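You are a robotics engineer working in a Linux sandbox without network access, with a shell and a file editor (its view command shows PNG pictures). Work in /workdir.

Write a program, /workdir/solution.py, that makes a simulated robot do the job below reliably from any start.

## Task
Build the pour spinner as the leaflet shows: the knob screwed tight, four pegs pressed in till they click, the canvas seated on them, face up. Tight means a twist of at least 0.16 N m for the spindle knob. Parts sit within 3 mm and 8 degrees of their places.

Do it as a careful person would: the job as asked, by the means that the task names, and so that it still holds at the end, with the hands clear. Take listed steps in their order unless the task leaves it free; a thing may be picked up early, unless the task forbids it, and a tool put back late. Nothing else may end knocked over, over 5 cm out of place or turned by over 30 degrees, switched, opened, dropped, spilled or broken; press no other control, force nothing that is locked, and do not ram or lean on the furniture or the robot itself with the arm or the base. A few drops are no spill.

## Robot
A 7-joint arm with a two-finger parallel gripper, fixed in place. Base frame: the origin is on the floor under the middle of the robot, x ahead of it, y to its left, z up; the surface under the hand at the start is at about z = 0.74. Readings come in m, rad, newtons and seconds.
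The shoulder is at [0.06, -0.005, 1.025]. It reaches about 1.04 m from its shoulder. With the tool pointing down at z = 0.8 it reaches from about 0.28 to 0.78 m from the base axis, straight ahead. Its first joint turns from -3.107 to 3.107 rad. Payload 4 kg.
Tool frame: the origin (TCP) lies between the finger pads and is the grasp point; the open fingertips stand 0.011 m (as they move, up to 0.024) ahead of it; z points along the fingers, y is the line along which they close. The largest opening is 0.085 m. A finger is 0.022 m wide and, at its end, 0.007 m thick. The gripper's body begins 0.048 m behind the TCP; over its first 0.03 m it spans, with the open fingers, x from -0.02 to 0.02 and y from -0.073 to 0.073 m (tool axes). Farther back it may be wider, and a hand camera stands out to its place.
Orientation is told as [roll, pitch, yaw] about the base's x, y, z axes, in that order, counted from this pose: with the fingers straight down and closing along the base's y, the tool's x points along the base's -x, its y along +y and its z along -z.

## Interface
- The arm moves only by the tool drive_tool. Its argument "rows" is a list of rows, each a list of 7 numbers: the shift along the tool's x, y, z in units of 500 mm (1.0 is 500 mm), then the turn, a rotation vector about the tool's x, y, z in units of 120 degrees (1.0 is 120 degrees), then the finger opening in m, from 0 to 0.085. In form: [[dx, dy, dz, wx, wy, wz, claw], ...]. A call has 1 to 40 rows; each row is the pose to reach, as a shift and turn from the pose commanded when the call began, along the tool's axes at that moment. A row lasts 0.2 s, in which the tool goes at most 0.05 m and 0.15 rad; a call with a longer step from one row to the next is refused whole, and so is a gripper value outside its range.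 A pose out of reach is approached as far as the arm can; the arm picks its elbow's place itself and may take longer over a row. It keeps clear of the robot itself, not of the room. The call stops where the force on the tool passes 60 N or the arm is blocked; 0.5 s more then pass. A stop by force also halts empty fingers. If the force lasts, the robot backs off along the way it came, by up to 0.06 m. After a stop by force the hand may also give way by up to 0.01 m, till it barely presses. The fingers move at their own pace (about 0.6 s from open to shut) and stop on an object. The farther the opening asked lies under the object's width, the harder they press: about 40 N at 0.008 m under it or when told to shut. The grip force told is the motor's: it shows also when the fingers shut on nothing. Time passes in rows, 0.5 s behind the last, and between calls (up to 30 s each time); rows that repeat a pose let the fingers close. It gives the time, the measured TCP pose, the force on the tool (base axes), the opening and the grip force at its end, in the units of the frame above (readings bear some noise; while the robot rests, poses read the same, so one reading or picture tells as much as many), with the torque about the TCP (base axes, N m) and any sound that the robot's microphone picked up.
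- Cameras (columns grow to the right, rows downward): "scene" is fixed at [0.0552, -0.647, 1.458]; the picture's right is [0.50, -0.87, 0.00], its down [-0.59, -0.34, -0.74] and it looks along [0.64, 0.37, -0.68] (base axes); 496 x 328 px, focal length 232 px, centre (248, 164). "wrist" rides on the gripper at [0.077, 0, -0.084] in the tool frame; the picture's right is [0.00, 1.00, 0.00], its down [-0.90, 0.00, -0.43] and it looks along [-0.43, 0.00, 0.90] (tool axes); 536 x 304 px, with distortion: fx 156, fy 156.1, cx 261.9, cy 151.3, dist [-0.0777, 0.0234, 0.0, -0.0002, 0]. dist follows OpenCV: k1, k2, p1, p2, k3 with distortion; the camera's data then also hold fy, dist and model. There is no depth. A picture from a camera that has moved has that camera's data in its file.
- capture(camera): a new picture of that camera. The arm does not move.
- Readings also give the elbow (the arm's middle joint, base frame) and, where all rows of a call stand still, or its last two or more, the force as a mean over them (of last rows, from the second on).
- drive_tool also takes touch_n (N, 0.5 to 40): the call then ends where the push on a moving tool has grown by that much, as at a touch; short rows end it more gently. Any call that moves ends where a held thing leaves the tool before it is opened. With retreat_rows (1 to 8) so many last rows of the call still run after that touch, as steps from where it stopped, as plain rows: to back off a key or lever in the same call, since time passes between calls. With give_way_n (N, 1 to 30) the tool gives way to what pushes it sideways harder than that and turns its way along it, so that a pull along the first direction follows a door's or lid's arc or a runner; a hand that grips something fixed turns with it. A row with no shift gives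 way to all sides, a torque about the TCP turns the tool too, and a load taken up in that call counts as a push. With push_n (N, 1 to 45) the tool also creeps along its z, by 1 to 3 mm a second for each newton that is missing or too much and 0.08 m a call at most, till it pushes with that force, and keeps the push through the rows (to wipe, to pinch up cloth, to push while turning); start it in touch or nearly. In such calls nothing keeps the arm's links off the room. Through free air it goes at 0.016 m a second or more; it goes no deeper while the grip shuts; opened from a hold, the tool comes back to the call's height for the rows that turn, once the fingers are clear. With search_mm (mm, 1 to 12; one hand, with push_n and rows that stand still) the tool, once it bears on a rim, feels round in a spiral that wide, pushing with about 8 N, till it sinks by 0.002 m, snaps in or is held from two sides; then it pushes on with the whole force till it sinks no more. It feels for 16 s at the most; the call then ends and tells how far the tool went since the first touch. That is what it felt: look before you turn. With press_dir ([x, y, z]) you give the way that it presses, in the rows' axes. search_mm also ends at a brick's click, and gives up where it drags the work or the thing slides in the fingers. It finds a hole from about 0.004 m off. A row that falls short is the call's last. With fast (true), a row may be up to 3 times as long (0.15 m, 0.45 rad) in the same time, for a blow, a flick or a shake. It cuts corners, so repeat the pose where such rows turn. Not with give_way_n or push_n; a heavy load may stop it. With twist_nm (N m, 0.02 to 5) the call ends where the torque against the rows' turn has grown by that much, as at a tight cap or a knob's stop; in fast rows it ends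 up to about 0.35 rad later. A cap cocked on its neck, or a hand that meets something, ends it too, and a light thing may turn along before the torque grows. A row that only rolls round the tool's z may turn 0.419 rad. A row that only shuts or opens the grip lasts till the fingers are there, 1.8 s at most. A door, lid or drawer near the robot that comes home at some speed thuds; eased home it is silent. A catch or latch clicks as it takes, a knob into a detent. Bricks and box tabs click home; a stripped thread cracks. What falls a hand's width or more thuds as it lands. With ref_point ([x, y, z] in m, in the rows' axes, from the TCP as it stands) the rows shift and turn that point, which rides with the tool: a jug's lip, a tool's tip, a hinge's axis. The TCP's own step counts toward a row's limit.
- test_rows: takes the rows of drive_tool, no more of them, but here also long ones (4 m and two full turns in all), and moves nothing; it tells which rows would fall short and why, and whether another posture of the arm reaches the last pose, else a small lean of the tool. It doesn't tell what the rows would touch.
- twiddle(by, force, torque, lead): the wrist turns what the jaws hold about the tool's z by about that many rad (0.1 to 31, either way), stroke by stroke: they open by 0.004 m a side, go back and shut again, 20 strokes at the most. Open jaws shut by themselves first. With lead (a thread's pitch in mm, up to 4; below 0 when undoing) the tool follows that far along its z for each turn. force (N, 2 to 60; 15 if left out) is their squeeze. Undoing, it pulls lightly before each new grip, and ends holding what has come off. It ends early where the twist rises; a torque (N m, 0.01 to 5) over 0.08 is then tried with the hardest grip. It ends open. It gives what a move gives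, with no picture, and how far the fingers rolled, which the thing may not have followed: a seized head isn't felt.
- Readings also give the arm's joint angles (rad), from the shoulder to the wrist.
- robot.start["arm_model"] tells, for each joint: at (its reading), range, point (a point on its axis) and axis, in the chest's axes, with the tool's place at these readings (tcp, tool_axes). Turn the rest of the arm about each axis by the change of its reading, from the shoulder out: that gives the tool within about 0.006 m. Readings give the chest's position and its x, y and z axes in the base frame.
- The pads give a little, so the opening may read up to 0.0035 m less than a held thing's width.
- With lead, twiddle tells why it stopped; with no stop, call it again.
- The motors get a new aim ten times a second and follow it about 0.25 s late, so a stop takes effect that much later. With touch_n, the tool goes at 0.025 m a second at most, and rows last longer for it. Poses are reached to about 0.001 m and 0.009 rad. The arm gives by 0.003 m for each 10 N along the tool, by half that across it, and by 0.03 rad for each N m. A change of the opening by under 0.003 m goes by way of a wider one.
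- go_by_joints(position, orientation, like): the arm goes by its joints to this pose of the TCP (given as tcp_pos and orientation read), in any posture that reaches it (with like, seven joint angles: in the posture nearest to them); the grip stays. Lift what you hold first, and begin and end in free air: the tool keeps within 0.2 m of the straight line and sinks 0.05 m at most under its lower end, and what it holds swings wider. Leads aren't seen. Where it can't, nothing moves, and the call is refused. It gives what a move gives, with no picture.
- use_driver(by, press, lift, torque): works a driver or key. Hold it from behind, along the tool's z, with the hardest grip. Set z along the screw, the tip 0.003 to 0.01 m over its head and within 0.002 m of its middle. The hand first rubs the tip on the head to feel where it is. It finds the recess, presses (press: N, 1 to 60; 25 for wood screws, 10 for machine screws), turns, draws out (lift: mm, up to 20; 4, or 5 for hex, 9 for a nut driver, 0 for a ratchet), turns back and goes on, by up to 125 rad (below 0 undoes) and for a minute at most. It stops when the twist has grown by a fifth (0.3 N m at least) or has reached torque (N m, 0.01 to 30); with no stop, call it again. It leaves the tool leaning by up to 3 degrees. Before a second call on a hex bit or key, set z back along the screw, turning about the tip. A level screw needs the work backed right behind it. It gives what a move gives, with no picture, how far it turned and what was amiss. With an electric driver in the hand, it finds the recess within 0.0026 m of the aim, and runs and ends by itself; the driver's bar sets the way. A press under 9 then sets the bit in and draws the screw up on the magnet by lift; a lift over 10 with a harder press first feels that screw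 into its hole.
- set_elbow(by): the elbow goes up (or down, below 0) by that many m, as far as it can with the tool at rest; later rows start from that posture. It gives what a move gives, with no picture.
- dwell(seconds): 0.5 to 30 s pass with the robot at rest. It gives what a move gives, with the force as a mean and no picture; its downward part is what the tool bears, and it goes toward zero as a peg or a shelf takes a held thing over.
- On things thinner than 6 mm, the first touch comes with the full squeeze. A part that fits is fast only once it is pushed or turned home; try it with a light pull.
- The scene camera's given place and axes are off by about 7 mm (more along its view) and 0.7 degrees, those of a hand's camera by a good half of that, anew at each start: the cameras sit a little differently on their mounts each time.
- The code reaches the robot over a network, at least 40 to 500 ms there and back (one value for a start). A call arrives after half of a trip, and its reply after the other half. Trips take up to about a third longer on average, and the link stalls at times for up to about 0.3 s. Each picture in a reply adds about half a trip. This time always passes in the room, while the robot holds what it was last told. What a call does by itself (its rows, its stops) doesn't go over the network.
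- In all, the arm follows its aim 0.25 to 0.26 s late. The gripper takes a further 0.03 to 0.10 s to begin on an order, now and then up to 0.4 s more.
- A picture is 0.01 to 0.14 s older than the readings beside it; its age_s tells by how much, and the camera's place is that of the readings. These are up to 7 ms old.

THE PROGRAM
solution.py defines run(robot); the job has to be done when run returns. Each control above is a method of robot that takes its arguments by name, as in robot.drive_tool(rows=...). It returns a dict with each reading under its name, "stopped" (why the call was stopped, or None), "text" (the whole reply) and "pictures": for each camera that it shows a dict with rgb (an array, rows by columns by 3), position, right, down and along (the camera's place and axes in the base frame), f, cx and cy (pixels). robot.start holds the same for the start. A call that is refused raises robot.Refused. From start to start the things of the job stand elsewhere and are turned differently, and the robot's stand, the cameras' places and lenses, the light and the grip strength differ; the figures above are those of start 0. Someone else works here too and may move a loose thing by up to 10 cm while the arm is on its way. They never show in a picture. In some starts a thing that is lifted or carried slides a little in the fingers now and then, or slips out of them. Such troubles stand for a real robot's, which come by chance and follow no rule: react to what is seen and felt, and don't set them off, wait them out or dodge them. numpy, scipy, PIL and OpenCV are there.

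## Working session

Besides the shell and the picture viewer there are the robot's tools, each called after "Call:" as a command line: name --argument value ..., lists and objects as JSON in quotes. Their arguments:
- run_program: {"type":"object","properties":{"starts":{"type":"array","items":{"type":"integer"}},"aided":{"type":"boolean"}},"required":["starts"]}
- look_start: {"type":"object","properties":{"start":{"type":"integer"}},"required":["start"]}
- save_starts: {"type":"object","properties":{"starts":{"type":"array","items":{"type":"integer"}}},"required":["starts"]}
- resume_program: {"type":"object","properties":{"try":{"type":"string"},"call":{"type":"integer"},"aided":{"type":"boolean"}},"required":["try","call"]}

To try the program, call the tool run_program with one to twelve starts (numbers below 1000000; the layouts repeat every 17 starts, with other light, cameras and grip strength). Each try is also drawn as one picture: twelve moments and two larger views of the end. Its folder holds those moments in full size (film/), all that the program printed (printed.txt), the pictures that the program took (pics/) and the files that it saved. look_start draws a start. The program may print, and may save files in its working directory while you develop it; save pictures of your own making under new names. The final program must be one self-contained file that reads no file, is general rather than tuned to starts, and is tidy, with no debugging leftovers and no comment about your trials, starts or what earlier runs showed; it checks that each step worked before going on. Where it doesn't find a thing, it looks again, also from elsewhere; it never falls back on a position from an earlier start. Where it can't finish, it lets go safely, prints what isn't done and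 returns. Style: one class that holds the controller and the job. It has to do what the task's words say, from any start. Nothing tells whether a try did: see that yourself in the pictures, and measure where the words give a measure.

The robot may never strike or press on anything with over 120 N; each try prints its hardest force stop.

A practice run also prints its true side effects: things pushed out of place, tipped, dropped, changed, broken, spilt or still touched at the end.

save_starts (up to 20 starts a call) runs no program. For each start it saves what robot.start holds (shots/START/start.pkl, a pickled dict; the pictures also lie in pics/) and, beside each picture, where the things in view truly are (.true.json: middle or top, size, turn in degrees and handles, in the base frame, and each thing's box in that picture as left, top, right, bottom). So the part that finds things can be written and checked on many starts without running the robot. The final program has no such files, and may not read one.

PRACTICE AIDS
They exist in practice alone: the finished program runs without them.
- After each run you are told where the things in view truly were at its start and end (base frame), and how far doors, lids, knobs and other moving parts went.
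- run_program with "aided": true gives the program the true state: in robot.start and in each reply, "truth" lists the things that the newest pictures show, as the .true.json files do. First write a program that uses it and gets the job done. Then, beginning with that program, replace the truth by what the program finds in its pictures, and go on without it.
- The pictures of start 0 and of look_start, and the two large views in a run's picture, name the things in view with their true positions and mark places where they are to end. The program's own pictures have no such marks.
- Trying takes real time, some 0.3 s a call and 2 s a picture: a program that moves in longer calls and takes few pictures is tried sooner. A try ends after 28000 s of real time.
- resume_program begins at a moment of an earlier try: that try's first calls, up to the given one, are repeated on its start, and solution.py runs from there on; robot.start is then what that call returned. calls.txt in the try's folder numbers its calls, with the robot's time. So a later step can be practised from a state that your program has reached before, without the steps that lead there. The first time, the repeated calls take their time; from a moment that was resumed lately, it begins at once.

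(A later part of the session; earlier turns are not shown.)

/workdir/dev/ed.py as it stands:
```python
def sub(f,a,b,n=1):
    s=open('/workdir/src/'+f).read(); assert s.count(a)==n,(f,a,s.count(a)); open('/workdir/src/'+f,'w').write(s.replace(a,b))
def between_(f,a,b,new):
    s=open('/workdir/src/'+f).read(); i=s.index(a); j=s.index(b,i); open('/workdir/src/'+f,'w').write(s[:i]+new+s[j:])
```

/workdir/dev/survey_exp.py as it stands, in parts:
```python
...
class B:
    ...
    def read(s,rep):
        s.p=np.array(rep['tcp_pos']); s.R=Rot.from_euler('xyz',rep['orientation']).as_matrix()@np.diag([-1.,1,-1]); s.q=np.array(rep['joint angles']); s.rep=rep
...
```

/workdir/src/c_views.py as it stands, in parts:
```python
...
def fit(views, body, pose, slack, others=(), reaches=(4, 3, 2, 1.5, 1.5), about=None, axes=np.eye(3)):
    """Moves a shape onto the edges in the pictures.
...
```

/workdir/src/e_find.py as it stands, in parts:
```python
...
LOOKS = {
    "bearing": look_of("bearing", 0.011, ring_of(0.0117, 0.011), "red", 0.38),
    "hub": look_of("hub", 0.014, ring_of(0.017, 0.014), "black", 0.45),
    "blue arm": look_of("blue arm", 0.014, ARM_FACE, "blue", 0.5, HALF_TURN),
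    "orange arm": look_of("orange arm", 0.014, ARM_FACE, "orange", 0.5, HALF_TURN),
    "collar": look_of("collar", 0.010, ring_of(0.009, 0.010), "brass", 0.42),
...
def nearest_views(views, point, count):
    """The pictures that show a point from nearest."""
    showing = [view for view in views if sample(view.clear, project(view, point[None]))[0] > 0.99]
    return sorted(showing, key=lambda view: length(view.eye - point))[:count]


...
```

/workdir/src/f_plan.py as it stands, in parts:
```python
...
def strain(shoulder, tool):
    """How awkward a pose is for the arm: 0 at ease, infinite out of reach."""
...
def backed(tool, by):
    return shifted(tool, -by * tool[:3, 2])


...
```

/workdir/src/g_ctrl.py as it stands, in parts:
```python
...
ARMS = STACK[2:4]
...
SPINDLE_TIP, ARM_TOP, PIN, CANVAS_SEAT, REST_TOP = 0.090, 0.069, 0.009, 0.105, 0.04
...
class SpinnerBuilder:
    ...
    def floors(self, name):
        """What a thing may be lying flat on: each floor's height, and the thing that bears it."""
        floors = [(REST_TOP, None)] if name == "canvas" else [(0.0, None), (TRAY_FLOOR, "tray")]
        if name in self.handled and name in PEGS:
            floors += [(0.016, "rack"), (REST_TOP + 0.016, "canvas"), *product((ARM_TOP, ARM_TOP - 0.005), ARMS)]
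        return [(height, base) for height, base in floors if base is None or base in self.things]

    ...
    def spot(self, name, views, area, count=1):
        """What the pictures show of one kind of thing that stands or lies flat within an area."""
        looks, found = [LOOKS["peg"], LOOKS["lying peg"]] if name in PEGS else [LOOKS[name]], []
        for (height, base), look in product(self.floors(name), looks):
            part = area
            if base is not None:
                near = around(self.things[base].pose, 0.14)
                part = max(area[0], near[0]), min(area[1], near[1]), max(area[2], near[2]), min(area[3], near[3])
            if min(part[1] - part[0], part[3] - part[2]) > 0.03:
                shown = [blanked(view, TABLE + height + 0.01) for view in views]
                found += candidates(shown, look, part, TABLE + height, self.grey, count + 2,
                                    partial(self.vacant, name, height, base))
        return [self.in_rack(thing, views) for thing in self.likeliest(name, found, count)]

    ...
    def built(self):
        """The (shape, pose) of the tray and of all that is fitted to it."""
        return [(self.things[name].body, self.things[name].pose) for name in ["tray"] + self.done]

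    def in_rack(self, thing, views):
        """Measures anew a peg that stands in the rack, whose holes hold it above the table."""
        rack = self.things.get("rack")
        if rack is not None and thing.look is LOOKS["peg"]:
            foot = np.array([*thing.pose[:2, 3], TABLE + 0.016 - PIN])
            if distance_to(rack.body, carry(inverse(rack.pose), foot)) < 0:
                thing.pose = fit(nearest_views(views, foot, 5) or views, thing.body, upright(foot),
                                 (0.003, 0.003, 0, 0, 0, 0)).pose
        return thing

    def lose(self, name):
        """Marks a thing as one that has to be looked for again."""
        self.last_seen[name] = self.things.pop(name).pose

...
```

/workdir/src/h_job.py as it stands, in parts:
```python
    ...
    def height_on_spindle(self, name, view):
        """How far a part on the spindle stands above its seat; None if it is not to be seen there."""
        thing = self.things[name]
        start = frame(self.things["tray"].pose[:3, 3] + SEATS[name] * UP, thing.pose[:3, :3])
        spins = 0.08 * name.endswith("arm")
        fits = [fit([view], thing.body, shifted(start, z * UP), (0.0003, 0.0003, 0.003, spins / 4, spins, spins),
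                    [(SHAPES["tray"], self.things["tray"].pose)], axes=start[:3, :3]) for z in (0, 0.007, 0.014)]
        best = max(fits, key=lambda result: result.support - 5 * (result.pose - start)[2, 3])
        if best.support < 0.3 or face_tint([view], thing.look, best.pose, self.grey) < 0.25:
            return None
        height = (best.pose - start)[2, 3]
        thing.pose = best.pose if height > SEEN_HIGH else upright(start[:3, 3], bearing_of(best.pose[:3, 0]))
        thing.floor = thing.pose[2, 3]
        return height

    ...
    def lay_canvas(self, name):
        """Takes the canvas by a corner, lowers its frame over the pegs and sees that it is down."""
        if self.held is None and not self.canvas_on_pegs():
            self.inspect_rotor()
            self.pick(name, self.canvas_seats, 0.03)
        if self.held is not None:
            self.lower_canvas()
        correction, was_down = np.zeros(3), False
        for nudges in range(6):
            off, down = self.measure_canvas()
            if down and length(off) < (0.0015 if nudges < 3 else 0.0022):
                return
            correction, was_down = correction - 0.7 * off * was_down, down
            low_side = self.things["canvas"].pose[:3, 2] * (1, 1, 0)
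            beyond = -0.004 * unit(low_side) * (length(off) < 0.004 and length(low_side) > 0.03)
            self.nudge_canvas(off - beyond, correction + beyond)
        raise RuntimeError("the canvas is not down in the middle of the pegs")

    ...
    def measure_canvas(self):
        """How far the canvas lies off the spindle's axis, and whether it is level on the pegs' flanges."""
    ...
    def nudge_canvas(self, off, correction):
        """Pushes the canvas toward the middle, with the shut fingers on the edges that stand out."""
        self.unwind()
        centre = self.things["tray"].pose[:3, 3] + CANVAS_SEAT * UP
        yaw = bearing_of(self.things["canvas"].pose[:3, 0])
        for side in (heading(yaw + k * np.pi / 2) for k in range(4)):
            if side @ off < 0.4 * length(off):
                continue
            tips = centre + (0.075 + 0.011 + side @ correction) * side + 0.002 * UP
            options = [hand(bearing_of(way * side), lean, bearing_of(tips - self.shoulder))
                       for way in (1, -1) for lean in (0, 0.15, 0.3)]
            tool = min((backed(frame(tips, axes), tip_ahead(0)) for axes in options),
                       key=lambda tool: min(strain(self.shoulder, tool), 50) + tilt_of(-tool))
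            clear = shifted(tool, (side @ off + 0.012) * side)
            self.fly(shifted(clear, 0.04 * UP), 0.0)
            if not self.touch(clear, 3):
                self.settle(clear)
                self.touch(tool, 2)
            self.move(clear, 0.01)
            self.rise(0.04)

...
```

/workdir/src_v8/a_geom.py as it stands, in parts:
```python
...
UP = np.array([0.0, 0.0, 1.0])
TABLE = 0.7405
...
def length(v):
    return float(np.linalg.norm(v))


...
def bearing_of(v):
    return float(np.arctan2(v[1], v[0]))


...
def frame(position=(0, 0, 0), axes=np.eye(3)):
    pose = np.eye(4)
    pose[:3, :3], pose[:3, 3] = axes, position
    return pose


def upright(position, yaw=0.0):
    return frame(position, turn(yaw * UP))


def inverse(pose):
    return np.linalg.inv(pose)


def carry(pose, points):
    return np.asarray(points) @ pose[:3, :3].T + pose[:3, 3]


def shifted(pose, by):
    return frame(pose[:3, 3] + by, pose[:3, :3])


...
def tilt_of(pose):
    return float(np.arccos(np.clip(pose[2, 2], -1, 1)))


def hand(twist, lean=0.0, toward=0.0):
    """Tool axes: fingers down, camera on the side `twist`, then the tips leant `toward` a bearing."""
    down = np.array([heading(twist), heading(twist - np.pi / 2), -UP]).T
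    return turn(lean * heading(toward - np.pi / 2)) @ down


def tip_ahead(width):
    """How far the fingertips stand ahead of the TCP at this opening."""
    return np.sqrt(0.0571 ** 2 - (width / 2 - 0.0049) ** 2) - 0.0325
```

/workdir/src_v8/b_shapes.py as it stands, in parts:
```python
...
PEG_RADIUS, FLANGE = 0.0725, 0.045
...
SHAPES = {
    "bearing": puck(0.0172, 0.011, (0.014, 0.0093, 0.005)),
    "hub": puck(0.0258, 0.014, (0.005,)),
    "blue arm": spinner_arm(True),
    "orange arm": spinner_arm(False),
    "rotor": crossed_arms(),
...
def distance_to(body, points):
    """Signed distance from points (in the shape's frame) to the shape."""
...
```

```bash
cd /workdir; cat src/a_geom.py src/b_shapes.py src/c_views.py src/d_calib.py
```

```text
"""Builds the pour spinner: bearing, hub, both arms, collar, knob, four pegs and the canvas."""
from functools import lru_cache, partial
from itertools import product
from types import SimpleNamespace as Record

import cv2
import numpy as np
from scipy.optimize import least_squares
from scipy.spatial.transform import Rotation

UP = np.array([0.0, 0.0, 1.0])
TABLE = 0.7405
OPEN = 0.085


# ---------------------------------------------------------------- geometry

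def unit(v):
    return v / np.maximum(np.linalg.norm(v, axis=-1, keepdims=True), 1e-12)


def length(v):
    return float(np.linalg.norm(v))


def pairs(items):
    return zip(items, items[1:])


def portions(items, size):
    return [items[first:first + size] for first in range(0, len(items), size)]


def wrap(angle, period=2 * np.pi):
    return (angle + period / 2) % period - period / 2


def heading(angle):
    return np.array([np.cos(angle), np.sin(angle), 0.0])


def bearing_of(v):
    return float(np.arctan2(v[1], v[0]))


def turn(rotvec):
    return cv2.Rodrigues(np.asarray(rotvec, float))[0]


def rotvec_of(matrix):
    return Rotation.from_matrix(matrix[:3, :3]).as_rotvec()


def frame(position=(0, 0, 0), axes=np.eye(3)):
    pose = np.eye(4)
    pose[:3, :3], pose[:3, 3] = axes, position
    return pose


def upright(position, yaw=0.0):
    return frame(position, turn(yaw * UP))


def inverse(pose):
    return np.linalg.inv(pose)


def carry(pose, points):
    return np.asarray(points) @ pose[:3, :3].T + pose[:3, 3]


def shifted(pose, by):
    return frame(pose[:3, 3] + by, pose[:3, :3])


def turned(pose, rotvec, about=None):
    """The pose turned about a point (its own origin unless given)."""
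    about = pose[:3, 3] if about is None else about
    spin = turn(rotvec)
    return frame(about + spin @ (pose[:3, 3] - about), spin @ pose[:3, :3])


def swing(a, b):
    """The shortest rotation vector that takes direction a to direction b."""
    axis = np.cross(a, b)
    return unit(axis) * np.arctan2(length(axis), a @ b)


def tilt_of(pose):
    return float(np.arccos(np.clip(pose[2, 2], -1, 1)))


def hand(twist, lean=0.0, toward=0.0):
    """Tool axes: fingers down, camera on the side `twist`, then the tips leant `toward` a bearing."""
    down = np.array([heading(twist), heading(twist - np.pi / 2), -UP]).T
    return turn(lean * heading(toward - np.pi / 2)) @ down


def tip_ahead(width):
    """How far the fingertips stand ahead of the TCP at this opening."""
    return np.sqrt(0.0571 ** 2 - (width / 2 - 0.0049) ** 2) - 0.0325


# ---------------------------------------------------------------- shapes
# A shape is a set of turned walls (z0, z1, r0, r1, bore) and blocks (low corner, high corner)
# with the edges that a camera sees on it. Its origin is the middle of its underside.

def shape(walls=(), blocks=(), rings=(), lines=(), pitch=0.002):
    points, tangents = [], []
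    for radius, z, *middle in rings:
        angles = np.linspace(0, 2 * np.pi, max(16, int(2 * np.pi * radius / pitch)), endpoint=False)
        spokes = np.c_[np.cos(angles), np.sin(angles), 0 * angles]
        points.append(radius * spokes + [*(middle or (0, 0)), z])
        tangents.append(np.cross(UP, spokes))
    for a, b in np.array(lines, float):
        count = max(2, int(length(b - a) / pitch))
        points.append(a + np.outer((np.arange(count) + 0.5) / count, b - a))
        tangents.append(np.tile(unit(b - a), (count, 1)))
    points = np.vstack(points)
    size = max([np.abs(points).max()] + [wall[1] for wall in walls])
    return Record(walls=walls, blocks=np.array(blocks, float), pitch=pitch, size=size, points=points,
                  tangents=np.vstack(tangents), middle=points[:, 2].max() / 2 * UP)


def corners(low, high):
    return np.array([[x, y, z] for x in (low[0], high[0]) for y in (low[1], high[1])
                     for z in (low[2], high[2])])


def ring_of(radius, z):
    return np.array([radius * heading(a) + z * UP for a in np.arange(12) * np.pi / 6])


def block_lines(low, high):
    ends = corners(low, high)
    return [(ends[i], ends[i | bit]) for i in range(8) for bit in (1, 2, 4) if not i & bit]


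def slab(x, y, z, rings=(), pitch=0.004):
    block = (-x / 2, -y / 2, 0), (x / 2, y / 2, z)
    return shape(blocks=[block], lines=block_lines(*block), rings=rings, pitch=pitch)


def puck(radius, height, marks=()):
    return shape(walls=[(0, height, radius, radius, 0)], pitch=0.0015,
                 rings=[(radius, 0), (radius, height)] + [(mark, height) for mark in marks])


def spinner_arm(notch_up):
    half, side, height, notch = 0.088, 0.011, 0.014, 0.0114
    rings = [(0.00415, height, way * PEG_RADIUS, 0) for way in (-1, 1)]
    if not notch_up:
        return slab(2 * half, 2 * side, height, rings + [(0.0053, height)], 0.003)
    ends = [((-half, -side, 0), (-notch, side, height)), ((notch, -side, 0), (half, side, height))]
    middle = (-half, -side, 0), (half, side, height / 2)
    return shape(blocks=ends + [middle], lines=block_lines(*ends[0]) + block_lines(*ends[1]),
                 rings=rings + [(0.0053, height / 2)], pitch=0.003)


def crossed_arms():
    half, side, height = 0.088, 0.011, 0.014
    bars = [((-half, -side, 0), (half, side, height)), ((-side, -half, 0), (side, half, height))]
    return shape(blocks=bars, lines=block_lines(*bars[0]) + block_lines(*bars[1]), pitch=0.002,
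                 rings=[(0.00415, height, *(PEG_RADIUS * heading(k * np.pi / 2))[:2]) for k in range(4)])


def peg_rack():
    bar, foot = ((-0.1, -0.016, 0), (0.1, 0.016, 0.016)), ((-0.1, -0.022, 0), (0.1, 0.022, 0.005))
    return shape(blocks=[bar, foot], lines=block_lines(*bar), pitch=0.004,
                 rings=[(0.004, 0.016, x, 0) for x in (-0.075, -0.025, 0.025, 0.075)])


PEG_RADIUS, FLANGE = 0.0725, 0.045
TRAY_RADIUS, TRAY_FLOOR, TRAY_RIM = 0.13, 0.011, 0.032
LEAFLET_LEAN = 0.56
SHAPES = {
    "bearing": puck(0.0172, 0.011, (0.014, 0.0093, 0.005)),
    "hub": puck(0.0258, 0.014, (0.005,)),
    "blue arm": spinner_arm(True),
    "orange arm": spinner_arm(False),
    "rotor": crossed_arms(),
    "collar": puck(0.0125, 0.010, (0.005,)),
    "knob": shape(walls=[(0, 0.005, 0.009, 0.009, 0), (0.005, 0.0135, 0.016, 0.016, 0),
                         (0.0135, 0.0175, 0.012, 0.012, 0)],
                  rings=[(0.016, 0.005), (0.016, 0.0135), (0.012, 0.0175)], pitch=0.0015),
    "peg": shape(walls=[(0, 0.009, 0.0038, 0.0038, 0), (0.009, 0.036, 0.008, 0.008, 0),
                        (0.036, 0.045, 0.008, 0.012, 0), (0.045, 0.055, 0.0048, 0.0036, 0)],
                 rings=[(0.0038, 0), (0.008, 0.009), (0.012, 0.045), (0.0048, 0.045), (0.0032, 0.055)],
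                 pitch=0.0015),
    "canvas": slab(0.15, 0.15, 0.016),
    "rack": peg_rack(),
    "rest": slab(0.17, 0.06, 0.04),
    "leaflet": slab(0.313, 0.42, 0.004, pitch=0.008),
    "bottle": shape(walls=[(0, 0.12, 0.025, 0.025, 0), (0.12, 0.16, 0.02, 0.008, 0)],
                    rings=[(0.025, 0)], pitch=0.005),
    "tray": shape(walls=[(0, TRAY_RIM, TRAY_RADIUS, TRAY_RADIUS, 0.1265),
                         (0, 0.002, TRAY_RADIUS, TRAY_RADIUS, 0),
                         (0, 0.018, 0.0215, 0.0215, 0), (0.018, 0.029, 0.0215, 0.011, 0),
                         (0.029, 0.09, 0.005, 0.0045, 0)],
                  rings=[(TRAY_RADIUS, TRAY_RIM), (0.1265, TRAY_RIM), (0.0215, 0.018)], pitch=0.004),
}


def distance_to(body, points):
    """Signed distance from points (in the shape's frame) to the shape."""
    nearest = np.full(points.shape[:-1], np.inf)
    radius, z = np.hypot(points[..., 0], points[..., 1]), points[..., 2]
    for z0, z1, r0, r1, bore in body.walls:
        across = radius - np.interp(z, (z0, z1), (r0, r1))
        across = np.maximum(across, bore - radius) if bore else across
        along = np.maximum(z0 - z, z - z1)
        outside = np.hypot(np.maximum(across, 0), np.maximum(along, 0))
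        nearest = np.minimum(nearest, outside + np.minimum(np.maximum(across, along), 0))
    for low, high in body.blocks:
        over = np.maximum(low - points, points - high)
        outside = np.linalg.norm(np.maximum(over, 0), axis=-1)
        nearest = np.minimum(nearest, outside + np.minimum(over.max(-1), 0))
    return nearest


def diameter(body):
    return 2 * max(wall[2] for wall in body.walls)


def middle_of(thing):
    return carry(thing.pose, thing.body.middle)


def overturned(body, pose):
    return turned(pose, np.pi * pose[:3, 0], carry(pose, body.middle))


def pieces_of(body, pose):
    """The shape's convex pieces at a pose, each given by its corners."""
    walls = [np.r_[ring_of(r0, z0), ring_of(r1, z1)] for z0, z1, r0, r1, _ in body.walls]
    return [carry(pose, piece) for piece in walls + [corners(*block) for block in body.blocks]]


def outline(body, pose, eye, others=()):
    """Edge points and their directions (base frame) that are in sight from `eye`."""
    local_eye = carry(inverse(pose), eye)
    points, tangents = [body.points], [body.tangents]
    away, side = np.hypot(*local_eye[:2]), bearing_of(local_eye)
    for z0, z1, r0, r1, _ in body.walls:
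        grazing = (r0 + (local_eye[2] - z0) * (r1 - r0) / (z1 - z0)) / max(away, 1e-6)
        if abs(grazing) < 0.95:
            count = max(1, int((z1 - z0) / body.pitch))
            for way in (-1, 1):
                spoke = heading(side + way * np.arccos(grazing))
                a, b = r0 * spoke + z0 * UP, r1 * spoke + z1 * UP
                points.append(a + np.outer((np.arange(count) + 0.5) / count, b - a))
                tangents.append(np.tile(unit(b - a), (count, 1)))
    points, tangents = carry(pose, np.vstack(points)), np.vstack(tangents) @ pose[:3, :3].T
    sight = points[:, None] + unit(eye - points)[:, None] * np.geomspace(0.001, 0.09, 18)[:, None]
    seen = distance_to(body, carry(inverse(pose), sight)).min(1) > -0.0002
    for other, place in others:
        seen &= distance_to(other, carry(inverse(place), sight)).min(1) > -0.0002
    return points[seen], tangents[seen]


def hand_pieces(width):
    """Convex pieces of the fingers (tool frame), each given by its corners."""
    tip, gap, pieces = tip_ahead(width), width / 2, []
    for way in (-1, 1):
        pad = corners((-0.011, gap, tip - 0.038), (0.011, gap + 0.0075, tip))
        neck = corners((-0.008, gap + 0.004, tip - 0.038), (0.008, gap + 0.014, tip - 0.02))
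        heel = corners((-0.0135, gap + 0.004, tip - 0.064), (0.0135, gap + 0.029, tip - 0.046))
        link = corners((-0.02, gap + 0.001, tip - 0.052), (0.02, gap + 0.014, tip - 0.041))
        root = corners((-0.02, 0.006, -0.085), (0.02, 0.02, -0.075))
        knuckle = corners((-0.0135, 0.045, -0.095), (0.0135, 0.071, -0.078))
        pieces += [piece * (1, way, 1) for piece in
                   (pad, np.r_[neck, heel], np.r_[link, root], np.r_[heel, knuckle])]
    return pieces


# ---------------------------------------------------------------- pictures

def make_view(picture, tool, width):
    """A picture from the hand's camera, with the tool's pose and opening at the time."""
    u, _, vt = np.linalg.svd(np.array([picture[k] for k in ("right", "down", "along")]).T)
    rgb = picture["rgb"].astype(np.float32)
    view = Record(rgb=rgb, tool=tool, width=width, known=[], told=frame(picture["position"], u @ vt),
                  focal=np.array([picture["f"], picture.get("fy", picture["f"])]),
                  centre=np.array([picture["cx"], picture["cy"]]),
                  dist=np.array(picture.get("dist", np.zeros(5)), float))
    return mounted(view, np.eye(4))


def mounted(view, mount):
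    """Puts the camera where the mount's correction says, and masks the fingers."""
    view.camera = view.told @ mount
    view.eye = view.camera[:3, 3]
    rows, columns = view.rgb.shape[:2]
    view.clear = np.zeros((rows, columns), np.float32)
    view.clear[3:int(0.87 * rows) - 1, 3:-3] = 1
    view.clear *= beside_pieces(view, [carry(view.tool, piece) for piece in hand_pieces(view.width)], 1)
    return view


def beside_pieces(view, pieces, margin):
    """A mask of the picture that is 0 on these convex pieces and on a margin of pixels round them."""
    mask = np.ones(view.clear.shape, np.uint8)
    for piece in pieces:
        pixels = np.clip(project(view, piece), -2000, 2000)
        cv2.fillConvexPoly(mask, cv2.convexHull(np.round(pixels).astype(np.int32)), 0)
    return cv2.erode(mask, np.ones((2 * margin + 1,) * 2, np.uint8))


def blanked(view, height):
    """The picture without those of its known things that rise above a height."""
    pieces = [piece for known in view.known for piece in pieces_of(*known) if piece[:, 2].max() > height]
    clear = view.clear * beside_pieces(view, pieces, 2)
    return Record(**{**vars(view), "clear": clear})


def project(view, points, camera=None):
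    camera = view.camera if camera is None else camera
    local = (points - camera[:3, 3]) @ camera[:3, :3]
    flat = np.clip(local[..., :2] / np.maximum(local[..., 2:], 1e-3), -6, 6)
    x, y = flat[..., 0], flat[..., 1]
    k1, k2, p1, p2, k3 = view.dist
    r2 = x * x + y * y
    gain = 1 + r2 * (k1 + r2 * (k2 + r2 * k3))
    bent = np.stack([x * gain + 2 * p1 * x * y + p2 * (r2 + 2 * x * x),
                     y * gain + 2 * p2 * x * y + p1 * (r2 + 2 * y * y)], -1)
    return bent * view.focal + view.centre


def sample(image, pixels, method=cv2.INTER_LINEAR, border=cv2.BORDER_CONSTANT):
    grid = np.clip(pixels, -9, 9999).astype(np.float32)
    if grid.ndim == 2:
        return cv2.remap(image, grid[None], None, method, borderMode=border)[0]
    return cv2.remap(image, grid, None, method, borderMode=border)


def sight_lines(view, body, pose, others=()):
    """The shape's visible edge points with their pixels and edge normals in a picture."""
    points, tangents = outline(body, pose, view.eye, others)
    pixels = project(view, points)
    run = project(view, points + 0.0002 * tangents) - pixels
    keep = sample(view.clear, pixels) > 0.99 if len(points) else np.zeros(0, bool)
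    share = np.minimum(np.linalg.norm(run, axis=1) / 0.0002 * body.pitch, 2.0)
    normals = unit(run)[:, ::-1] * (1, -1)
    return points[keep], pixels[keep], normals[keep], share[keep]


def edge_profiles(view, pixels, normals, reach):
    """Contrast along each normal, less the contrast across it, at quarter-pixel steps."""
    steps = np.arange(-reach - 0.5, reach + 0.51, 0.25)
    line = pixels[:, None] + steps[:, None] * normals[:, None]
    along = 0.75 * normals[:, None, ::-1] * (1, -1)
    left, right = (sample(view.rgb, line + way * along, cv2.INTER_CUBIC, cv2.BORDER_REPLICATE)
                   for way in (-1, 1))
    middle = (left + right) / 2
    step = np.linalg.norm(middle[:, 4:] - middle[:, :-4], axis=2)
    slant = np.linalg.norm(left - right, axis=2)[:, 2:-2] / 1.5
    level = np.linalg.norm(middle, axis=2).mean(1, keepdims=True) + 40
    return steps[2:-2], step / level, slant / level


def find_edges(view, pixels, normals, reach):
    """Offset of the best edge near each pixel, and how much it is to be trusted (0 to 1)."""
    steps, step, slant = edge_profiles(view, pixels, normals, reach)
    inner = step[:, 1:-1]
    peak = (inner >= step[:, :-2]) & (inner > step[:, 2:])
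    clean = np.maximum(inner - slant[:, 1:-1], 0) * peak
    best = np.argmax(np.sqrt(clean) * np.exp(-(steps[1:-1] / reach) ** 2), axis=1)
    rows = np.arange(len(pixels))
    a, b, c = step[rows, best], step[rows, best + 1], step[rows, best + 2]
    offset = steps[best + 1] + 0.125 * np.clip((a - c) / np.minimum(a - 2 * b + c, -1e-9), -1, 1)
    strength = clean[rows, best] ** 2
    return offset, strength / (strength + 0.025 ** 2)


def fit(views, body, pose, slack, others=(), reaches=(4, 3, 2, 1.5, 1.5), about=None, axes=np.eye(3)):
    """Moves a shape onto the edges in the pictures.

    `slack` is how far it may be off: three shifts and three turns along `axes`, 0 where fixed.
    Returns its pose, the share of its outline that lies on edges, and how much outline was seen.
    """
    slack, total = np.asarray(slack, float), np.zeros(6)
    pivot = np.zeros(3) if about is None else about
    support = seen = 0.0
    for reach in reaches:
        middle, rows = carry(pose, pivot), []
        for view in views:
            points, pixels, normals, share = sight_lines(view, body, pose, others)
            if len(points) < 6:
                continue
            offset, trust = find_edges(view, pixels, normals, reach)
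            pull = np.stack([((project(view, points + 1e-4 * axis) - pixels) * normals).sum(1) / 1e-4
                             for axis in axes.T], 1)
            rows.append(np.c_[pull, np.cross((points - middle) @ axes, pull), offset, trust, share])
        if not rows:
            return Record(pose=pose, support=0.0, seen=0.0)
        rows = np.vstack(rows)
        slope, (offset, trust, share) = rows[:, :6] * slack, rows[:, 6:].T
        move = np.zeros(6)
        for scale in (reach, reach / 2, reach / 3):
            weight = share * trust / (1 + ((offset - slope @ move) / scale) ** 2) ** 2 / 2
            move = np.linalg.solve(slope.T @ (slope * weight[:, None]) + np.eye(6),
                                   slope.T @ (weight * offset) - total)
        total += move
        pose = shifted(turned(pose, axes @ (move * slack)[3:], middle), axes @ (move * slack)[:3])
        seen = share.sum()
        support = (share * trust * np.exp(-((offset - slope @ move) / 0.9) ** 2)).sum() / seen
    return Record(pose=pose, support=support, seen=seen)


def around(pose, reach):
    """The area (least x, most x, least y, most y) within a reach of a pose."""
    x, y = pose[:2, 3]
    return x - reach, x + reach, y - reach, y + reach


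def level_grid(area, height, cell):
    xs, ys = np.arange(area[0], area[1], cell), np.arange(area[2], area[3], cell)
    return np.stack([*np.meshgrid(xs, ys, indexing="ij"), np.full((len(xs), len(ys)), height)], -1)


def lay_flat(view, grid):
    """A picture laid on a level grid, and its sharpness there in pixels a cell (0 where hidden)."""
    rows, columns = grid.shape[:2]
    cell = grid[1, 0, 0] - grid[0, 0, 0]
    i, j = np.mgrid[:rows // 4 + 2, :columns // 4 + 2]
    sparse = grid[0, 0] + np.stack([i, j, 0 * i], -1) * 4 * cell
    sharp = view.focal[0] * cell * (view.eye[2] - grid[0, 0, 2]) / ((sparse - view.eye) ** 2).sum(2)
    dense = cv2.warpAffine(np.dstack([project(view, sparse), sharp]).astype(np.float32),
                           np.diag([4.0, 4.0, 1.0])[:2], (columns, rows))
    pixels = dense[..., :2]
    flat = np.maximum(sample(view.rgb, pixels, cv2.INTER_CUBIC, cv2.BORDER_REPLICATE), 0)
    return flat, np.maximum(dense[..., 2], 0) * (sample(view.clear, pixels) > 0.99)


def overhead(views, area, height, cell=0.002):
    """The pictures laid flat on a level: mean edge direction, median colour and cover."""
    grid = level_grid(area, height, cell)
    edges, layers, weights = 0, [], []
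    for view in views:
        flat, sharp = lay_flat(view, grid)
        weight = np.minimum(1.5 * cv2.erode(sharp, np.ones((3, 3), np.uint8)), 1) ** 2
        light = cv2.GaussianBlur(np.log(flat + 20), (0, 0), 0.6)
        gx, gy = (cv2.Scharr(light, -1, *way) / 32 for way in ((0, 1), (1, 0)))
        doubled = [cv2.transform(part, np.ones((1, 3))) for part in (gx * gx - gy * gy, 2 * gx * gy)]
        edges = edges + np.array(doubled) * weight / (cv2.magnitude(*doubled) + 0.05 ** 2)
        layers.append(flat)
        weights.append(weight)
    layers, weights = np.array(layers), np.array(weights)
    cover, order = weights.sum(0), np.argsort(layers[..., 1], axis=0)
    middle = np.argmax(np.cumsum(np.take_along_axis(weights, order, 0), 0) >= cover / 2, axis=0)
    colour = np.take_along_axis(layers, np.take_along_axis(order, middle[None], 0)[..., None], 0)[0]
    return Record(grid=grid, cell=cell, colour=colour, cover=cover, edges=edges / (cover + 0.05))


def match(level, body, height, yaw=0.0):
    """How well the shape's edges at that height fit a level's edges, for every place on it."""
    on_level = (abs(body.points[:, 2] - height) < 0.0021) & (abs(body.tangents[:, 2]) < 0.1)
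    points = body.points[on_level] @ turn(yaw * UP).T / level.cell
    doubled = 2 * (np.arctan2(body.tangents[on_level, 1], body.tangents[on_level, 0]) + yaw)
    half = int(np.abs(points[:, :2]).max()) + 2
    kernel = np.zeros((2 * half + 1, 2 * half + 1, 2), np.float32)
    i, j = np.round(points[:, :2] + half).astype(int).T
    np.add.at(kernel, (i, j), -np.c_[np.cos(doubled), np.sin(doubled)] / len(points))
    return sum(cv2.filter2D(level.edges[k], -1, kernel[..., k], borderType=cv2.BORDER_CONSTANT)
               for k in (0, 1))


def peaks(score, count, apart, floor):
    score, found = score.copy(), []
    while len(found) < count and score.max() > floor:
        i, j = np.unravel_index(score.argmax(), score.shape)
        found.append((i, j))
        score[max(0, i - apart):i + apart + 1, max(0, j - apart):j + apart + 1] = -np.inf
    return found


# ---------------------------------------------------------------- calibration

def speck_tracks(views, area, tray, search, cell=0.0015, half=7):
    """Follows the table's paint specks through the pictures: rows of speck, view, pixel."""
    grid = level_grid(area, TABLE, cell)
    off_tray = np.linalg.norm(grid - tray, axis=2) > TRAY_RADIUS + 0.02
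    tints, sharpness, salience = [], [], []
    for view in views:
        flat, sharp = lay_flat(view, grid)
        light = np.log(flat + 10)
        tint = light[..., ::2] - light[..., 1:2]
        blob = np.linalg.norm(cv2.GaussianBlur(tint, (0, 0), 1.5) - cv2.GaussianBlur(tint, (0, 0), 5), axis=2)
        tints.append(np.dstack([tint, light[..., 1] / 2]))
        sharpness.append(cv2.erode(sharp, np.ones((2 * half + 3,) * 2, np.uint8)) * off_tray * 0.002 / cell)
        salience.append(blob * (blob == cv2.dilate(blob, np.ones((11, 11), np.uint8))))
    sharpness, span = np.array(sharpness), half + search
    best = sharpness.argmax(0)
    score = np.take_along_axis(np.array(salience), best[None], 0)[0] * ((sharpness > 0.4).sum(0) >= 3)
    score[:span] = score[-span:] = score[:, :span] = score[:, -span:] = 0
    rows = []
    for speck, (i, j) in enumerate(peaks(score, 160, half, 0.06)):
        patch = tints[best[i, j]][i - half:i + half + 1, j - half:j + half + 1]
        track = []
        for k in np.flatnonzero(sharpness[:, i, j] > 0.4):
            fits = cv2.matchTemplate(tints[k][i - span:i + span + 1, j - span:j + span + 1],
                                     patch, cv2.TM_CCOEFF_NORMED)
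            a, b = np.unravel_index(fits.argmax(), fits.shape)
            if fits[a, b] > 0.85 and 0 < min(a, b) and max(a, b) < 2 * search:
                fine = [(low - high) / (2 * (low - 2 * fits[a, b] + high) - 1e-9) for low, high in
                        ((fits[a - 1, b], fits[a + 1, b]), (fits[a, b - 1], fits[a, b + 1]))]
                spot = grid[i, j] + cell * np.array([a - search + fine[0], b - search + fine[1], 0])
                track.append((speck, k, *project(views[k], spot), sharpness[k, i, j]))
        rows += track if len(track) >= 3 else []
    return np.array(rows).reshape(-1, 5)


def solve_mount(views, tracks):
    """The camera mount's correction that makes all sightings of each speck agree."""
    speck, seen_in, sharp = tracks[:, 0].astype(int), tracks[:, 1].astype(int), tracks[:, 4]
    lens = np.diag([*views[0].focal, 1.0])
    lens[:2, 2] = views[0].centre
    flat = cv2.undistortPointsIter(tracks[:, None, 2:4].copy(), lens, views[0].dist, None, None, (3, 30, 1e-9))
    rays = np.c_[flat[:, 0], np.ones(len(tracks))]
    told = np.array([view.told for view in views])[seen_in]
    slack = np.array([0.005, 0.005, 0.006, 0.01, 0.01, 0.01, 0.001])

    def mount(x):
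        return frame(x[:3] * slack[:3], turn(x[3:6] * slack[3:6]))

    def misses(x):
        cameras = told @ mount(x)
        ways, eyes = np.einsum("nij,nj->ni", cameras[:, :3, :3], rays), cameras[:, :3, 3]
        hits = (eyes + ways * ((TABLE + x[6] * slack[6] - eyes[:, 2]) / ways[:, 2])[:, None])[:, :2]
        mass = weight * sharp ** 2
        mean = np.stack([np.bincount(speck, mass * h) for h in hits.T], 1)[speck]
        return (hits - mean / np.bincount(speck, mass)[speck, None]) * sharp[:, None] / 0.0005

    x, weight = np.zeros(7), np.ones(len(tracks))
    for scale in (16, 8, 4, 2, 1.5, 1.5):
        x = least_squares(lambda x: np.r_[(misses(x) * np.sqrt(weight)[:, None]).ravel(), x], x, max_nfev=4).x
        miss = np.linalg.norm(misses(x), axis=1)
        weight = 1 / (1 + (miss / scale) ** 2) ** 2
    return mount(x)
```

```bash
cd /workdir; grep "#244 drive" runs/037_start167/log.txt; grep -l "pop" runs/*/log.txt | head -20; grep -h "pop" runs/*/log.txt | cut -c1-330 | head -12; grep -h "search_mm" runs/03[4-7]*/log.txt | grep -E "push_n': (15|18|20)" | sed -E "s/.*'search_mm': 3\} //" | cut -c1-260 | head -12
```

```text
    #244 drive 2 {'push_n': 15, 'press_dir': [-0.14182670916408266, 0.007697815259755351, 0.9898615702248034], 'search_mm': 3} [0.6914, -0.319, 0.8768] F [-0.8, 0.8, 1.6]  w 0.0 t 593.7 stopped in row 2: it sank and bears again, or is held from two sides;  {'the tool went since the first touch': [-0.0027, 0.0, -0.0026], 'heard': 'snap'}
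runs/017_start120/log.txt
runs/021_start128/log.txt
runs/022_start128/log.txt
runs/023_start128/log.txt
runs/028_start116/log.txt
runs/029_start127/log.txt
runs/033_start152/log.txt
runs/033_start154/log.txt
    #449 drive 3  [0.5488, -0.3692, 0.9063] F [-0.6, -0.4, 0.1]  w 0.0236 t 743.5  {'heard': 'pop'}
    #24 drive 8  [0.5471, -0.2699, 0.8913] F [-0.3, -0.3, 0.3]  w 0.0102 t 475.8  {'heard': 'pop'}
    #39 drive 8  [0.5479, -0.2691, 0.8899] F [0.2, -0.4, -0.4]  w 0.0102 t 497.9  {'heard': 'pop'}
    #54 drive 8  [0.548, -0.2681, 0.8904] F [1.3, -0.1, -0.7]  w 0.0096 t 520.2  {'heard': 'pop'}
    #65 drive 8  [0.5456, -0.2683, 0.8905] F [0.6, -0.6, 0.0]  w 0.0096 t 537.4  {'heard': 'pop'}
    #91 drive 9  [0.5495, -0.2695, 0.8924] F [-0.1, -0.4, 0.1]  w 0.0096 t 576.9  {'heard': 'pop'}
    #120 drive 9  [0.5449, -0.2697, 0.8915] F [-0.2, 0.0, 0.0]  w 0.0096 t 619.6  {'heard': 'pop'}
    #18 drive 7  [0.5486, -0.2687, 0.8909] F [-0.4, -0.5, -0.5]  w 0.0102 t 468.4  {'heard': 'pop'}
    #25 drive 6  [0.5499, -0.2722, 0.8899] F [0.9, 0.5, 0.2]  w 0.0102 t 480.9  {'heard': 'pop'}
    #13 drive 7  [0.5502, -0.2711, 0.8915] F [-0.2, 0.4, -0.2]  w 0.01 t 462.9  {'heard': 'pop'}
    #29 drive 7  [0.5486, -0.273, 0.8912] F [-0.2, 0.6, -0.2]  w 0.0095 t 509.3  {'heard': 'pop'}
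    #45 drive 7  [0.5489, -0.2753, 0.8917] F [-0.6, 0.5, 0.3]  w 0.0095 t 555.8  {'heard': 'pop'}
[0.6218, -0.248, 0.868] F [-0.3, 0.6, 2.9]  w 0.0097 t 439.1 stopped in row 2: it sank and bears again, or is held from two sides;  {'the tool went since the first touch': [0.0002, 0.0002, -0.0058], 'heard': 'snap'}
[0.5482, -0.3212, 0.8678] F [-0.5, -0.1, 2.3]  w 0.0102 t 465.0 stopped in row 2: it sank and bears again, or is held from two sides;  {'the tool went since the first touch': [0.001, -0.0002, -0.0057], 'heard': 'snap'}
[0.6968, -0.3173, 0.8683] F [-0.8, -0.6, 3.1]  w 0.0098 t 493.4 stopped in row 2: it sank and bears again, or is held from two sides;  {'the tool went since the first touch': [0.0022, 0.0005, -0.0069], 'heard': 'snap'}
[0.621, -0.3964, 0.8675] F [0.3, 1.4, 1.7]  w 0.0099 t 519.7 stopped in row 2: it sank and bears again, or is held from two sides;  {'the tool went since the first touch': [0.0015, -0.0011, -0.0057], 'heard': 'snap'}
[0.6226, -0.1441, 0.8686] F [-0.4, -0.2, 2.4]  w 0.0096 t 504.6 stopped in row 2: it sank and bears again, or is held from two sides;  {'the tool went since the first touch': [0.0007, -0.0002, -0.006], 'heard': 'snap'}
[0.6213, 0.0016, 0.868] F [-0.1, -0.7, 2.7]  w 0.0097 t 535.8 stopped in row 2: it sank and bears again, or is held from two sides;  {'the tool went since the first touch': [0.0014, 0.0007, -0.0052], 'heard': 'snap'}
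[0.5487, -0.0714, 0.8664] F [-1.2, -0.3, 3.7]  w 0.01 t 568.3 stopped in row 2: it sank and bears again, or is held from two sides;  {'the tool went since the first touch': [0.0004, -0.0001, -0.0058], 'heard': 'snap'}
[0.6926, -0.071, 0.873] F [0.6, -0.9, 7.8]  w 0.0097 t 717.5  {'the tool went since the first touch': [-0.0011, 0.0012, -0.0027]}
[0.6924, -0.0697, 0.8657] F [1.1, 0.7, 3.5]  w 0.0097 t 734.3 stopped in row 2: it sank and bears again, or is held from two sides;  {'the tool went since the first touch': [0.0012, 0.0001, -0.0061], 'heard': 'snap'}
[0.6726, -0.248, 0.8679] F [-0.7, 0.4, 2.2]  w 0.0101 t 464.5 stopped in row 2: it sank and bears again, or is held from two sides;  {'the tool went since the first touch': [0.0014, 0.0, -0.0057], 'heard': 'snap'}
[0.5988, -0.3209, 0.8698] F [-0.5, -0.2, 2.8]  w 0.0095 t 490.1 stopped in row 2: it sank and bears again, or is held from two sides;  {'the tool went since the first touch': [0.0008, -0.0011, -0.0058], 'heard': 'snap'}
[0.6693, -0.3905, 0.8696] F [-0.8, 0.4, 0.6]  w 0.0096 t 523.4 stopped in row 2: it sank and bears again, or is held from two sides;  {'the tool went since the first touch': [-0.0012, 0.0026, -0.0079]}
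```

```bash
cd /workdir; cat > /tmp/e1.py <<'EOF'
exec(open('/workdir/dev/ed.py').read())
sub('g_ctrl.py','*product((ARM_TOP, ARM_TOP - 0.005), ARMS)]','*product((ARM_TOP, ARM_TOP - 0.007), ARMS)]')
sub('g_ctrl.py','return [self.in_rack(thing, views)','return [self.in_hole(thing, views)')
between_('g_ctrl.py','    def in_rack(','    def lose(','''    def in_hole(self, thing, views):
        """Measures anew a peg that stands in a hole of an arm or of the rack, which sets its height."""
        if thing.look is LOOKS["peg"]:
            rack, foot = self.things.get("rack"), np.array([*thing.pose[:2, 3], TABLE + 0.016 - PIN])
            views = nearest_views(views, thing.pose[:3, 3], 5) or views
            if thing.floor > TABLE + ARM_TOP - PIN:
                slack, top = (0.003, 0.003, 0.006, 0.08, 0.08, 0), FLANGE * UP
                foot = carry(fit(views, thing.body, thing.pose, slack, self.built(), about=top).pose, top) - top
                thing.pose = upright([*foot[:2], max(foot[2] - 0.0015, TABLE + ARM_TOP - PIN)])
            elif rack is not None and distance_to(rack.body, carry(inverse(rack.pose), foot)) < 0:
                thing.pose = fit(views, thing.body, upright(foot), (0.003, 0.003, 0, 0, 0, 0)).pose
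        return thing

''')
# nudges
sub('h_job.py','''            tips = centre + (0.075 + 0.011 + side @ correction) * side + 0.002 * UP
            options = [hand(bearing_of(way * side), lean, bearing_of(tips - self.shoulder))
                       for way in (1, -1) for lean in (0, 0.15, 0.3)]
            tool = min((backed(frame(tips, axes), tip_ahead(0)) for axes in options),
                       key=lambda tool: min(strain(self.shoulder, tool), 50) + tilt_of(-tool))
''','''            tips = centre + (0.075 + 0.011 + side @ correction) * side + 0.002 * UP
            hands = [hand(bearing_of(way * side), lean, bearing_of(tips - self.shoulder))
                     for way in (1, -1) for lean in (0, 0.15, 0.3)]
            tools = [backed(frame(tips + 0.014 * max(0, side @ axes[:, 2]) * side, axes), tip_ahead(0))
                     for axes in hands]
            tool = min(tools, key=lambda tool: min(strain(self.shoulder, tool), 50) + tilt_of(-tool))
''')
sub('h_job.py','''        for nudges in range(6):
            off, down = self.measure_canvas()
            if down and length(off) < (0.0015 if nudges < 3 else 0.0022):''','''        for nudges in range(8):
            off, down = self.measure_canvas()
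            if down and length(off) < (0.0013 if nudges < 3 else 0.0016 if nudges < 6 else 0.0022):''')
sub('h_job.py','''        fits = [fit([view], thing.body, shifted(start, z * UP), (0.0003, 0.0003, 0.003, spins / 4, spins, spins),
                    [(SHAPES["tray"], self.things["tray"].pose)], axes=start[:3, :3]) for z in (0, 0.007, 0.014)]
''','''        fits = [fit([view], thing.body, start @ upright(z * UP, yaw), (0.0003, 0.0003, 0.003, spins / 4, spins, spins),
                    [(SHAPES["tray"], self.things["tray"].pose)], axes=start[:3, :3])
                for z in (0, 0.007, 0.014) for yaw in ((0, -0.1, 0.1) if spins else (0,))]
''')
EOF
python /tmp/e1.py; dev/mk; grep -n "nudge\|seated" runs/037*/log.txt | cut -c1-200; sed -n 1,60p dev/lib.py
```

```text
2061 solution.py
runs/037_start157/log.txt:428:  seated True off [-1.4 -1.5  0.7] canvas true [0.619, -0.322, 0.853] err [0.2 0.5 0.7] tilt 0.4/0 yawerr -0.0 
runs/037_start157/log.txt:429:== nudge_canvas  #258
runs/037_start157/log.txt:445:  seated True off [-0.9 -1.1  0.5] canvas true [0.62, -0.321, 0.853] err [-0.3 -0.1  0.5] tilt 0.3/0 yawerr -0.0 
runs/037_start158/log.txt:541:  seated True off [-3.1 -2.4  0.2] canvas true [0.618, -0.073, 0.854] err [-0.  -0.8 -0.8] tilt 0.3/0 yawerr 0.4 
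runs/037_start158/log.txt:542:== nudge_canvas  #334
runs/037_start158/log.txt:558:  seated True off [-1.   0.1  0.1] canvas true [0.62, -0.07, 0.854] err [-0.1 -1.5 -0.9] tilt 0.3/0 yawerr 0.5 
runs/037_start159/log.txt:552:  seated True off [ 2.  -1.8  2. ] canvas true [0.673, -0.321, 0.854] err [-1.5 -0.9  1. ] tilt 1.0/1 yawerr -0.2 
runs/037_start159/log.txt:553:== nudge_canvas  #336
runs/037_start159/log.txt:572:  seated True off [-3.3  2.   1.9] canvas true [0.667, -0.318, 0.854] err [-0.9 -0.1  0.9] tilt 1.3/1 yawerr -0.2 
runs/037_start159/log.txt:573:== nudge_canvas  #350
runs/037_start159/log.txt:588:  seated True off [ 0.8 -0.8  1.2] canvas true [0.671, -0.321, 0.854] err [-0.8  0.   0.2] tilt 1.0/1 yawerr -0.4 
runs/037_start160/log.txt:398:  seated True off [-2.1 -0.9  0.5] canvas true [0.619, -0.171, 0.854] err [-0.1 -0.2 -0.5] tilt 0.4/0 yawerr 0.3 
runs/037_start160/log.txt:399:== nudge_canvas  #230
runs/037_start160/log.txt:414:  seated True off [-1.   0.   0.5] canvas true [0.621, -0.17, 0.854] err [-1.  -0.3 -0.5] tilt 0.5/0 yawerr 0.2 
runs/037_start161/log.txt:437:  seated True off [ 0.5 -2.5  1.1] canvas true [0.622, -0.323, 0.854] err [ 0.1 -0.2  0.1] tilt 0.3/0 yawerr -0.2 
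runs/037_start161/log.txt:438:== nudge_canvas  #255
runs/037_start161/log.txt:468:  seated True off [-1.9  1.7  1.3] canvas true [0.62, -0.319, 0.854] err [-0.5 -0.4  0.3] tilt 0.3/0 yawerr -0.1 
runs/037_start161/log.txt:469:== nudge_canvas  #278
runs/037_start161/log.txt:482:  seated True off [ 0.1 -0.4  1.1] canvas true [0.622, -0.321, 0.854] err [-0.2 -0.1  0.1] tilt 0.3/0 yawerr 0.1 
runs/037_start162/log.txt:468:  seated True off [ 0.9 -1.1  0.3] canvas true [0.622, -0.271, 0.853] err [-0.9 -0.1  0.3] tilt 0.2/0 yawerr 0.4 
runs/037_start163/log.txt:431:  seated True off [-2.  -2.5  0.8] canvas true [0.619, -0.072, 0.854] err [ 0.3 -0.4 -0.2] tilt 0.4/0 yawerr 0.1 
runs/037_start163/log.txt:432:== nudge_canvas  #260
runs/037_start163/log.txt:447:  seated True off [ 0.9 -0.3  0.9] canvas true [0.622, -0.07, 0.854] err [ 0.3  0.5 -0.1] tilt 0.4/0 yawerr -0.0 
runs/037_start164/log.txt:467:  seated True off [ 1.8 -1.4  0.7] canvas true [0.623, -0.371, 0.854] err [-0.3 -0.2 -0.3] tilt 0.6/1 yawerr -0.2 
runs/037_start164/log.txt:468:== nudge_canvas  #279
runs/037_start164/log.txt:481:  seated True off [-2.3  3.   0.9] canvas true [0.618, -0.367, 0.854] err [ 0.6  0.4 -0.1] tilt 0.7/0 yawerr 0.1 
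runs/037_start164/log.txt:482:== nudge_canvas  #288
runs/037_start164/log.txt:498:  seated True off [ 1.4 -0.9  0.6] canvas true [0.622, -0.371, 0.854] err [ 0.4  0.4 -0.4] tilt 0.5/0 yawerr -0.1 
runs/037_start164/log.txt:499:== nudge_canvas  #300
runs/037_start164/log.txt:511:  seated True off [-1.5  1.6  0.5] canvas true [0.619, -0.368, 0.854] err [ 0.4 -0.1 -0.5] tilt 0.6/0 yawerr -0.1 
runs/037_start165/log.txt:464:  seated True off [-1.  -3.7  1.3] canvas true [0.67, -0.324, 0.855] err [-0.4 -0.8 -0.7] tilt 1.1/1 yawerr -0.1 
runs/037_start165/log.txt:465:== nudge_canvas  #285
runs/037_start165/log.txt:491:  seated True off [-4.   2.   1.3] canvas true [0.667, -0.318, 0.855] err [-0.6 -1.1 -0.7] tilt 1.3/1 yawerr -0.4 
runs/037_start165/log.txt:492:== nudge_canvas  #304
runs/037_start165/log.txt:505:  seated True off [ 0.3 -1.7  1.4] canvas true [0.672, -0.322, 0.855] err [-0.8 -0.9 -0.6] tilt 1.0/1 yawerr 0.2 
runs/037_start165/log.txt:506:== nudge_canvas  #313
runs/037_start165/log.txt:529:  seated True off [-0.5  2.1  1.2] canvas true [0.671, -0.318, 0.855] err [-0.7 -1.  -0.8] tilt 0.9/1 yawerr -0.3 
runs/037_start166/log.txt:646:  seated True off [-1.2 -1.2 -0. ] canvas true [0.62, -0.221, 0.853] err [-1.2 -2.  -0. ] tilt 0.8/0 yawerr -0.4 
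runs/037_start166/log.txt:647:== nudge_canvas  #395
runs/037_start166/log.txt:665:  seated True off [-1.7 -1.2  0.7] canvas true [0.62, -0.221, 0.853] err [-0.8 -0.6  0.7] tilt 0.5/0 yawerr -0.2 
runs/037_start166/log.txt:666:== nudge_canvas  #408
runs/037_start166/log.txt:680:  seated True off [0.7 1.  0.5] canvas true [0.622, -0.219, 0.853] err [-0.5 -0.6  0.5] tilt 0.1/0 yawerr -0.2 
runs/037_start168/log.txt:464:  seated True off [-2.1  0.6  0.3] canvas true [0.62, -0.27, 0.854] err [ 0.2  0.5 -0.7] tilt 0.3/0 yawerr -0.0 
runs/037_start168/log.txt:465:== nudge_canvas  #270
runs/037_start168/log.txt:491:  seated True off [ 0.6 -0.4  0.5] canvas true [0.622, -0.271, 0.854] err [ 0.6  0.5 -0.5] tilt 0.2/0 yawerr 0.2 
import sys,pickle,json,glob,time,os
exec(compile(''.join(open(f).read() for f in sorted(glob.glob('/workdir/src/[a-y]_*.py'))),'all.py','exec'))
sys.path.insert(0,'/workdir/dev')
from mont import mont
np.set_printoptions(precision=4, suppress=True, linewidth=200)
def V(pic):
    if isinstance(pic,str): pic=pickle.load(open(pic,'rb'))
    v=make_view(pic,frame(pic['tcp'],pic['R']) if 'dist' in pic else None,pic.get('width') or 0.085); v.truth=pic.get('truth'); return v
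def mount_of(x): x=np.array(x)*1e-3; return frame(x[:3],turn(x[3:6]))
M0=mount_of([-1.74,0.7,6.99,1.04,1.08,2.84])
def draw(v,things,scale=5,pad=12,gamma=0.7,size=None):
    U=[sight_lines(v,b,p)[1] for b,p in things]
    A=np.vstack(U+[project(v,things[0][1][:3,3][None])]); lo=np.floor(A.min(0)-pad).astype(int); hi=np.ceil(A.max(0)+pad).astype(int)
    if size: scale=size/max(hi-lo)
    M=np.array([[scale,0,-lo[0]*scale],[0,scale,-lo[1]*scale]],float)
    im=cv2.warpAffine(v.rgb[:,:,::-1],M,tuple(((hi-lo)*scale).astype(int).tolist()),flags=cv2.INTER_CUBIC)
    im=(np.clip(im/255,0,1)**gamma*255).astype(np.uint8)
    for u in U:
        for q in np.round((u-lo)*scale).astype(int): cv2.rectangle(im,tuple(q.tolist()),tuple((q+(scale>3)).tolist()),(0,255,0),-1)
    return im
NAMES={'ball bearing':'bearing','hub disc':'hub','brass collar':'collar','blue spinner arm':'blue arm','orange spinner arm':'orange arm','spindle knob':'knob','canvas peg':'peg','square canvas':'canvas','peg rack':'rack','canvas rest':'rest','spinner base':'tray'}
def surveys():
    D=pickle.load(open('/workdir/dev/surveys.pkl','rb'))
    for n,d in D.items():
        d['vs']=[mounted(V(p),d['M']) for p in d['pics'] if p['cam']=='wrist']
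        d['area']=(0.26,0.98,d['T'][1]-0.52,d['T'][1]+0.62)
    return D
def top(im): return np.ascontiguousarray(np.clip(im[::-1,::-1,::-1],0,255).astype(np.uint8))
@lru_cache(maxsize=1)
def load_run(run):
    d=sorted(glob.glob(f'/workdir/runs/{run.rstrip("$")}')or glob.glob(f'/workdir/runs/{run}*'))[-1]; f=open(d+'/calls.pkl','rb'); out=[pickle.load(f)]
    try:
        while True: out.append(pickle.load(f))
    except EOFError: pass
    return d,out
def look_at(run,v):
    d,calls=load_run(run); st=pickle.load(open(f'{d}/v{v:03d}.pkl','rb'))
    view=mounted(make_view([c for c in calls[1:] if c[0]=='capture'][v-1][2]['pictures']['wrist'],st['tool'],st['width']),st['mount'])
    return view,st
def builder(st):
    b=SpinnerBuilder.__new__(SpinnerBuilder); b.shoulder=np.array([0.06,-0.005,1.025]); b.things={}; b.tried=[]; b.done=list(st.get('done',[])); b.held=None; b.handled=set(); b.last_seen={}
    b.grey=st.get('grey'); b.mount=st.get('mount')
    for k,p in st['things'].items():
        kind=k.split()[0] if k.startswith(('peg','bottle')) else k
        t=Record(body=slab(0.33,0.44,0.15) if k=='leaflet' else SHAPES[kind],pose=p,floor=TABLE+0.04*(k=='canvas'))
        if kind in LOOKS: t.look=LOOKS['lying peg' if kind=='peg' and tilt_of(p)>1 else kind]
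        b.things[k]=t
    return b
def drops(): return pickle.load(open('/workdir/dev/drops.pkl','rb'))
def views_of(o): return [mounted(make_view(p,st['tool'],st['width']),st['mount']) for p,st in zip(o['pics'],o['states'])]
def crop(view,c,px,size=200):
    u=project(view,np.array(c)[None])[0]
    im=cv2.getRectSubPix(view.rgb[:,:,::-1].astype(np.uint8),(px,px),tuple(u.tolist()))
    return cv2.resize((255*(im/255.)**0.7).astype(np.uint8),(size,size),interpolation=cv2.INTER_CUBIC)
@lru_cache(maxsize=2)
def _pegfile(k): return pickle.load(open(f'/workdir/dev/pegs{k}.pkl','rb'))
def pegcase(i): return _pegfile(i//20)[i%20]
```

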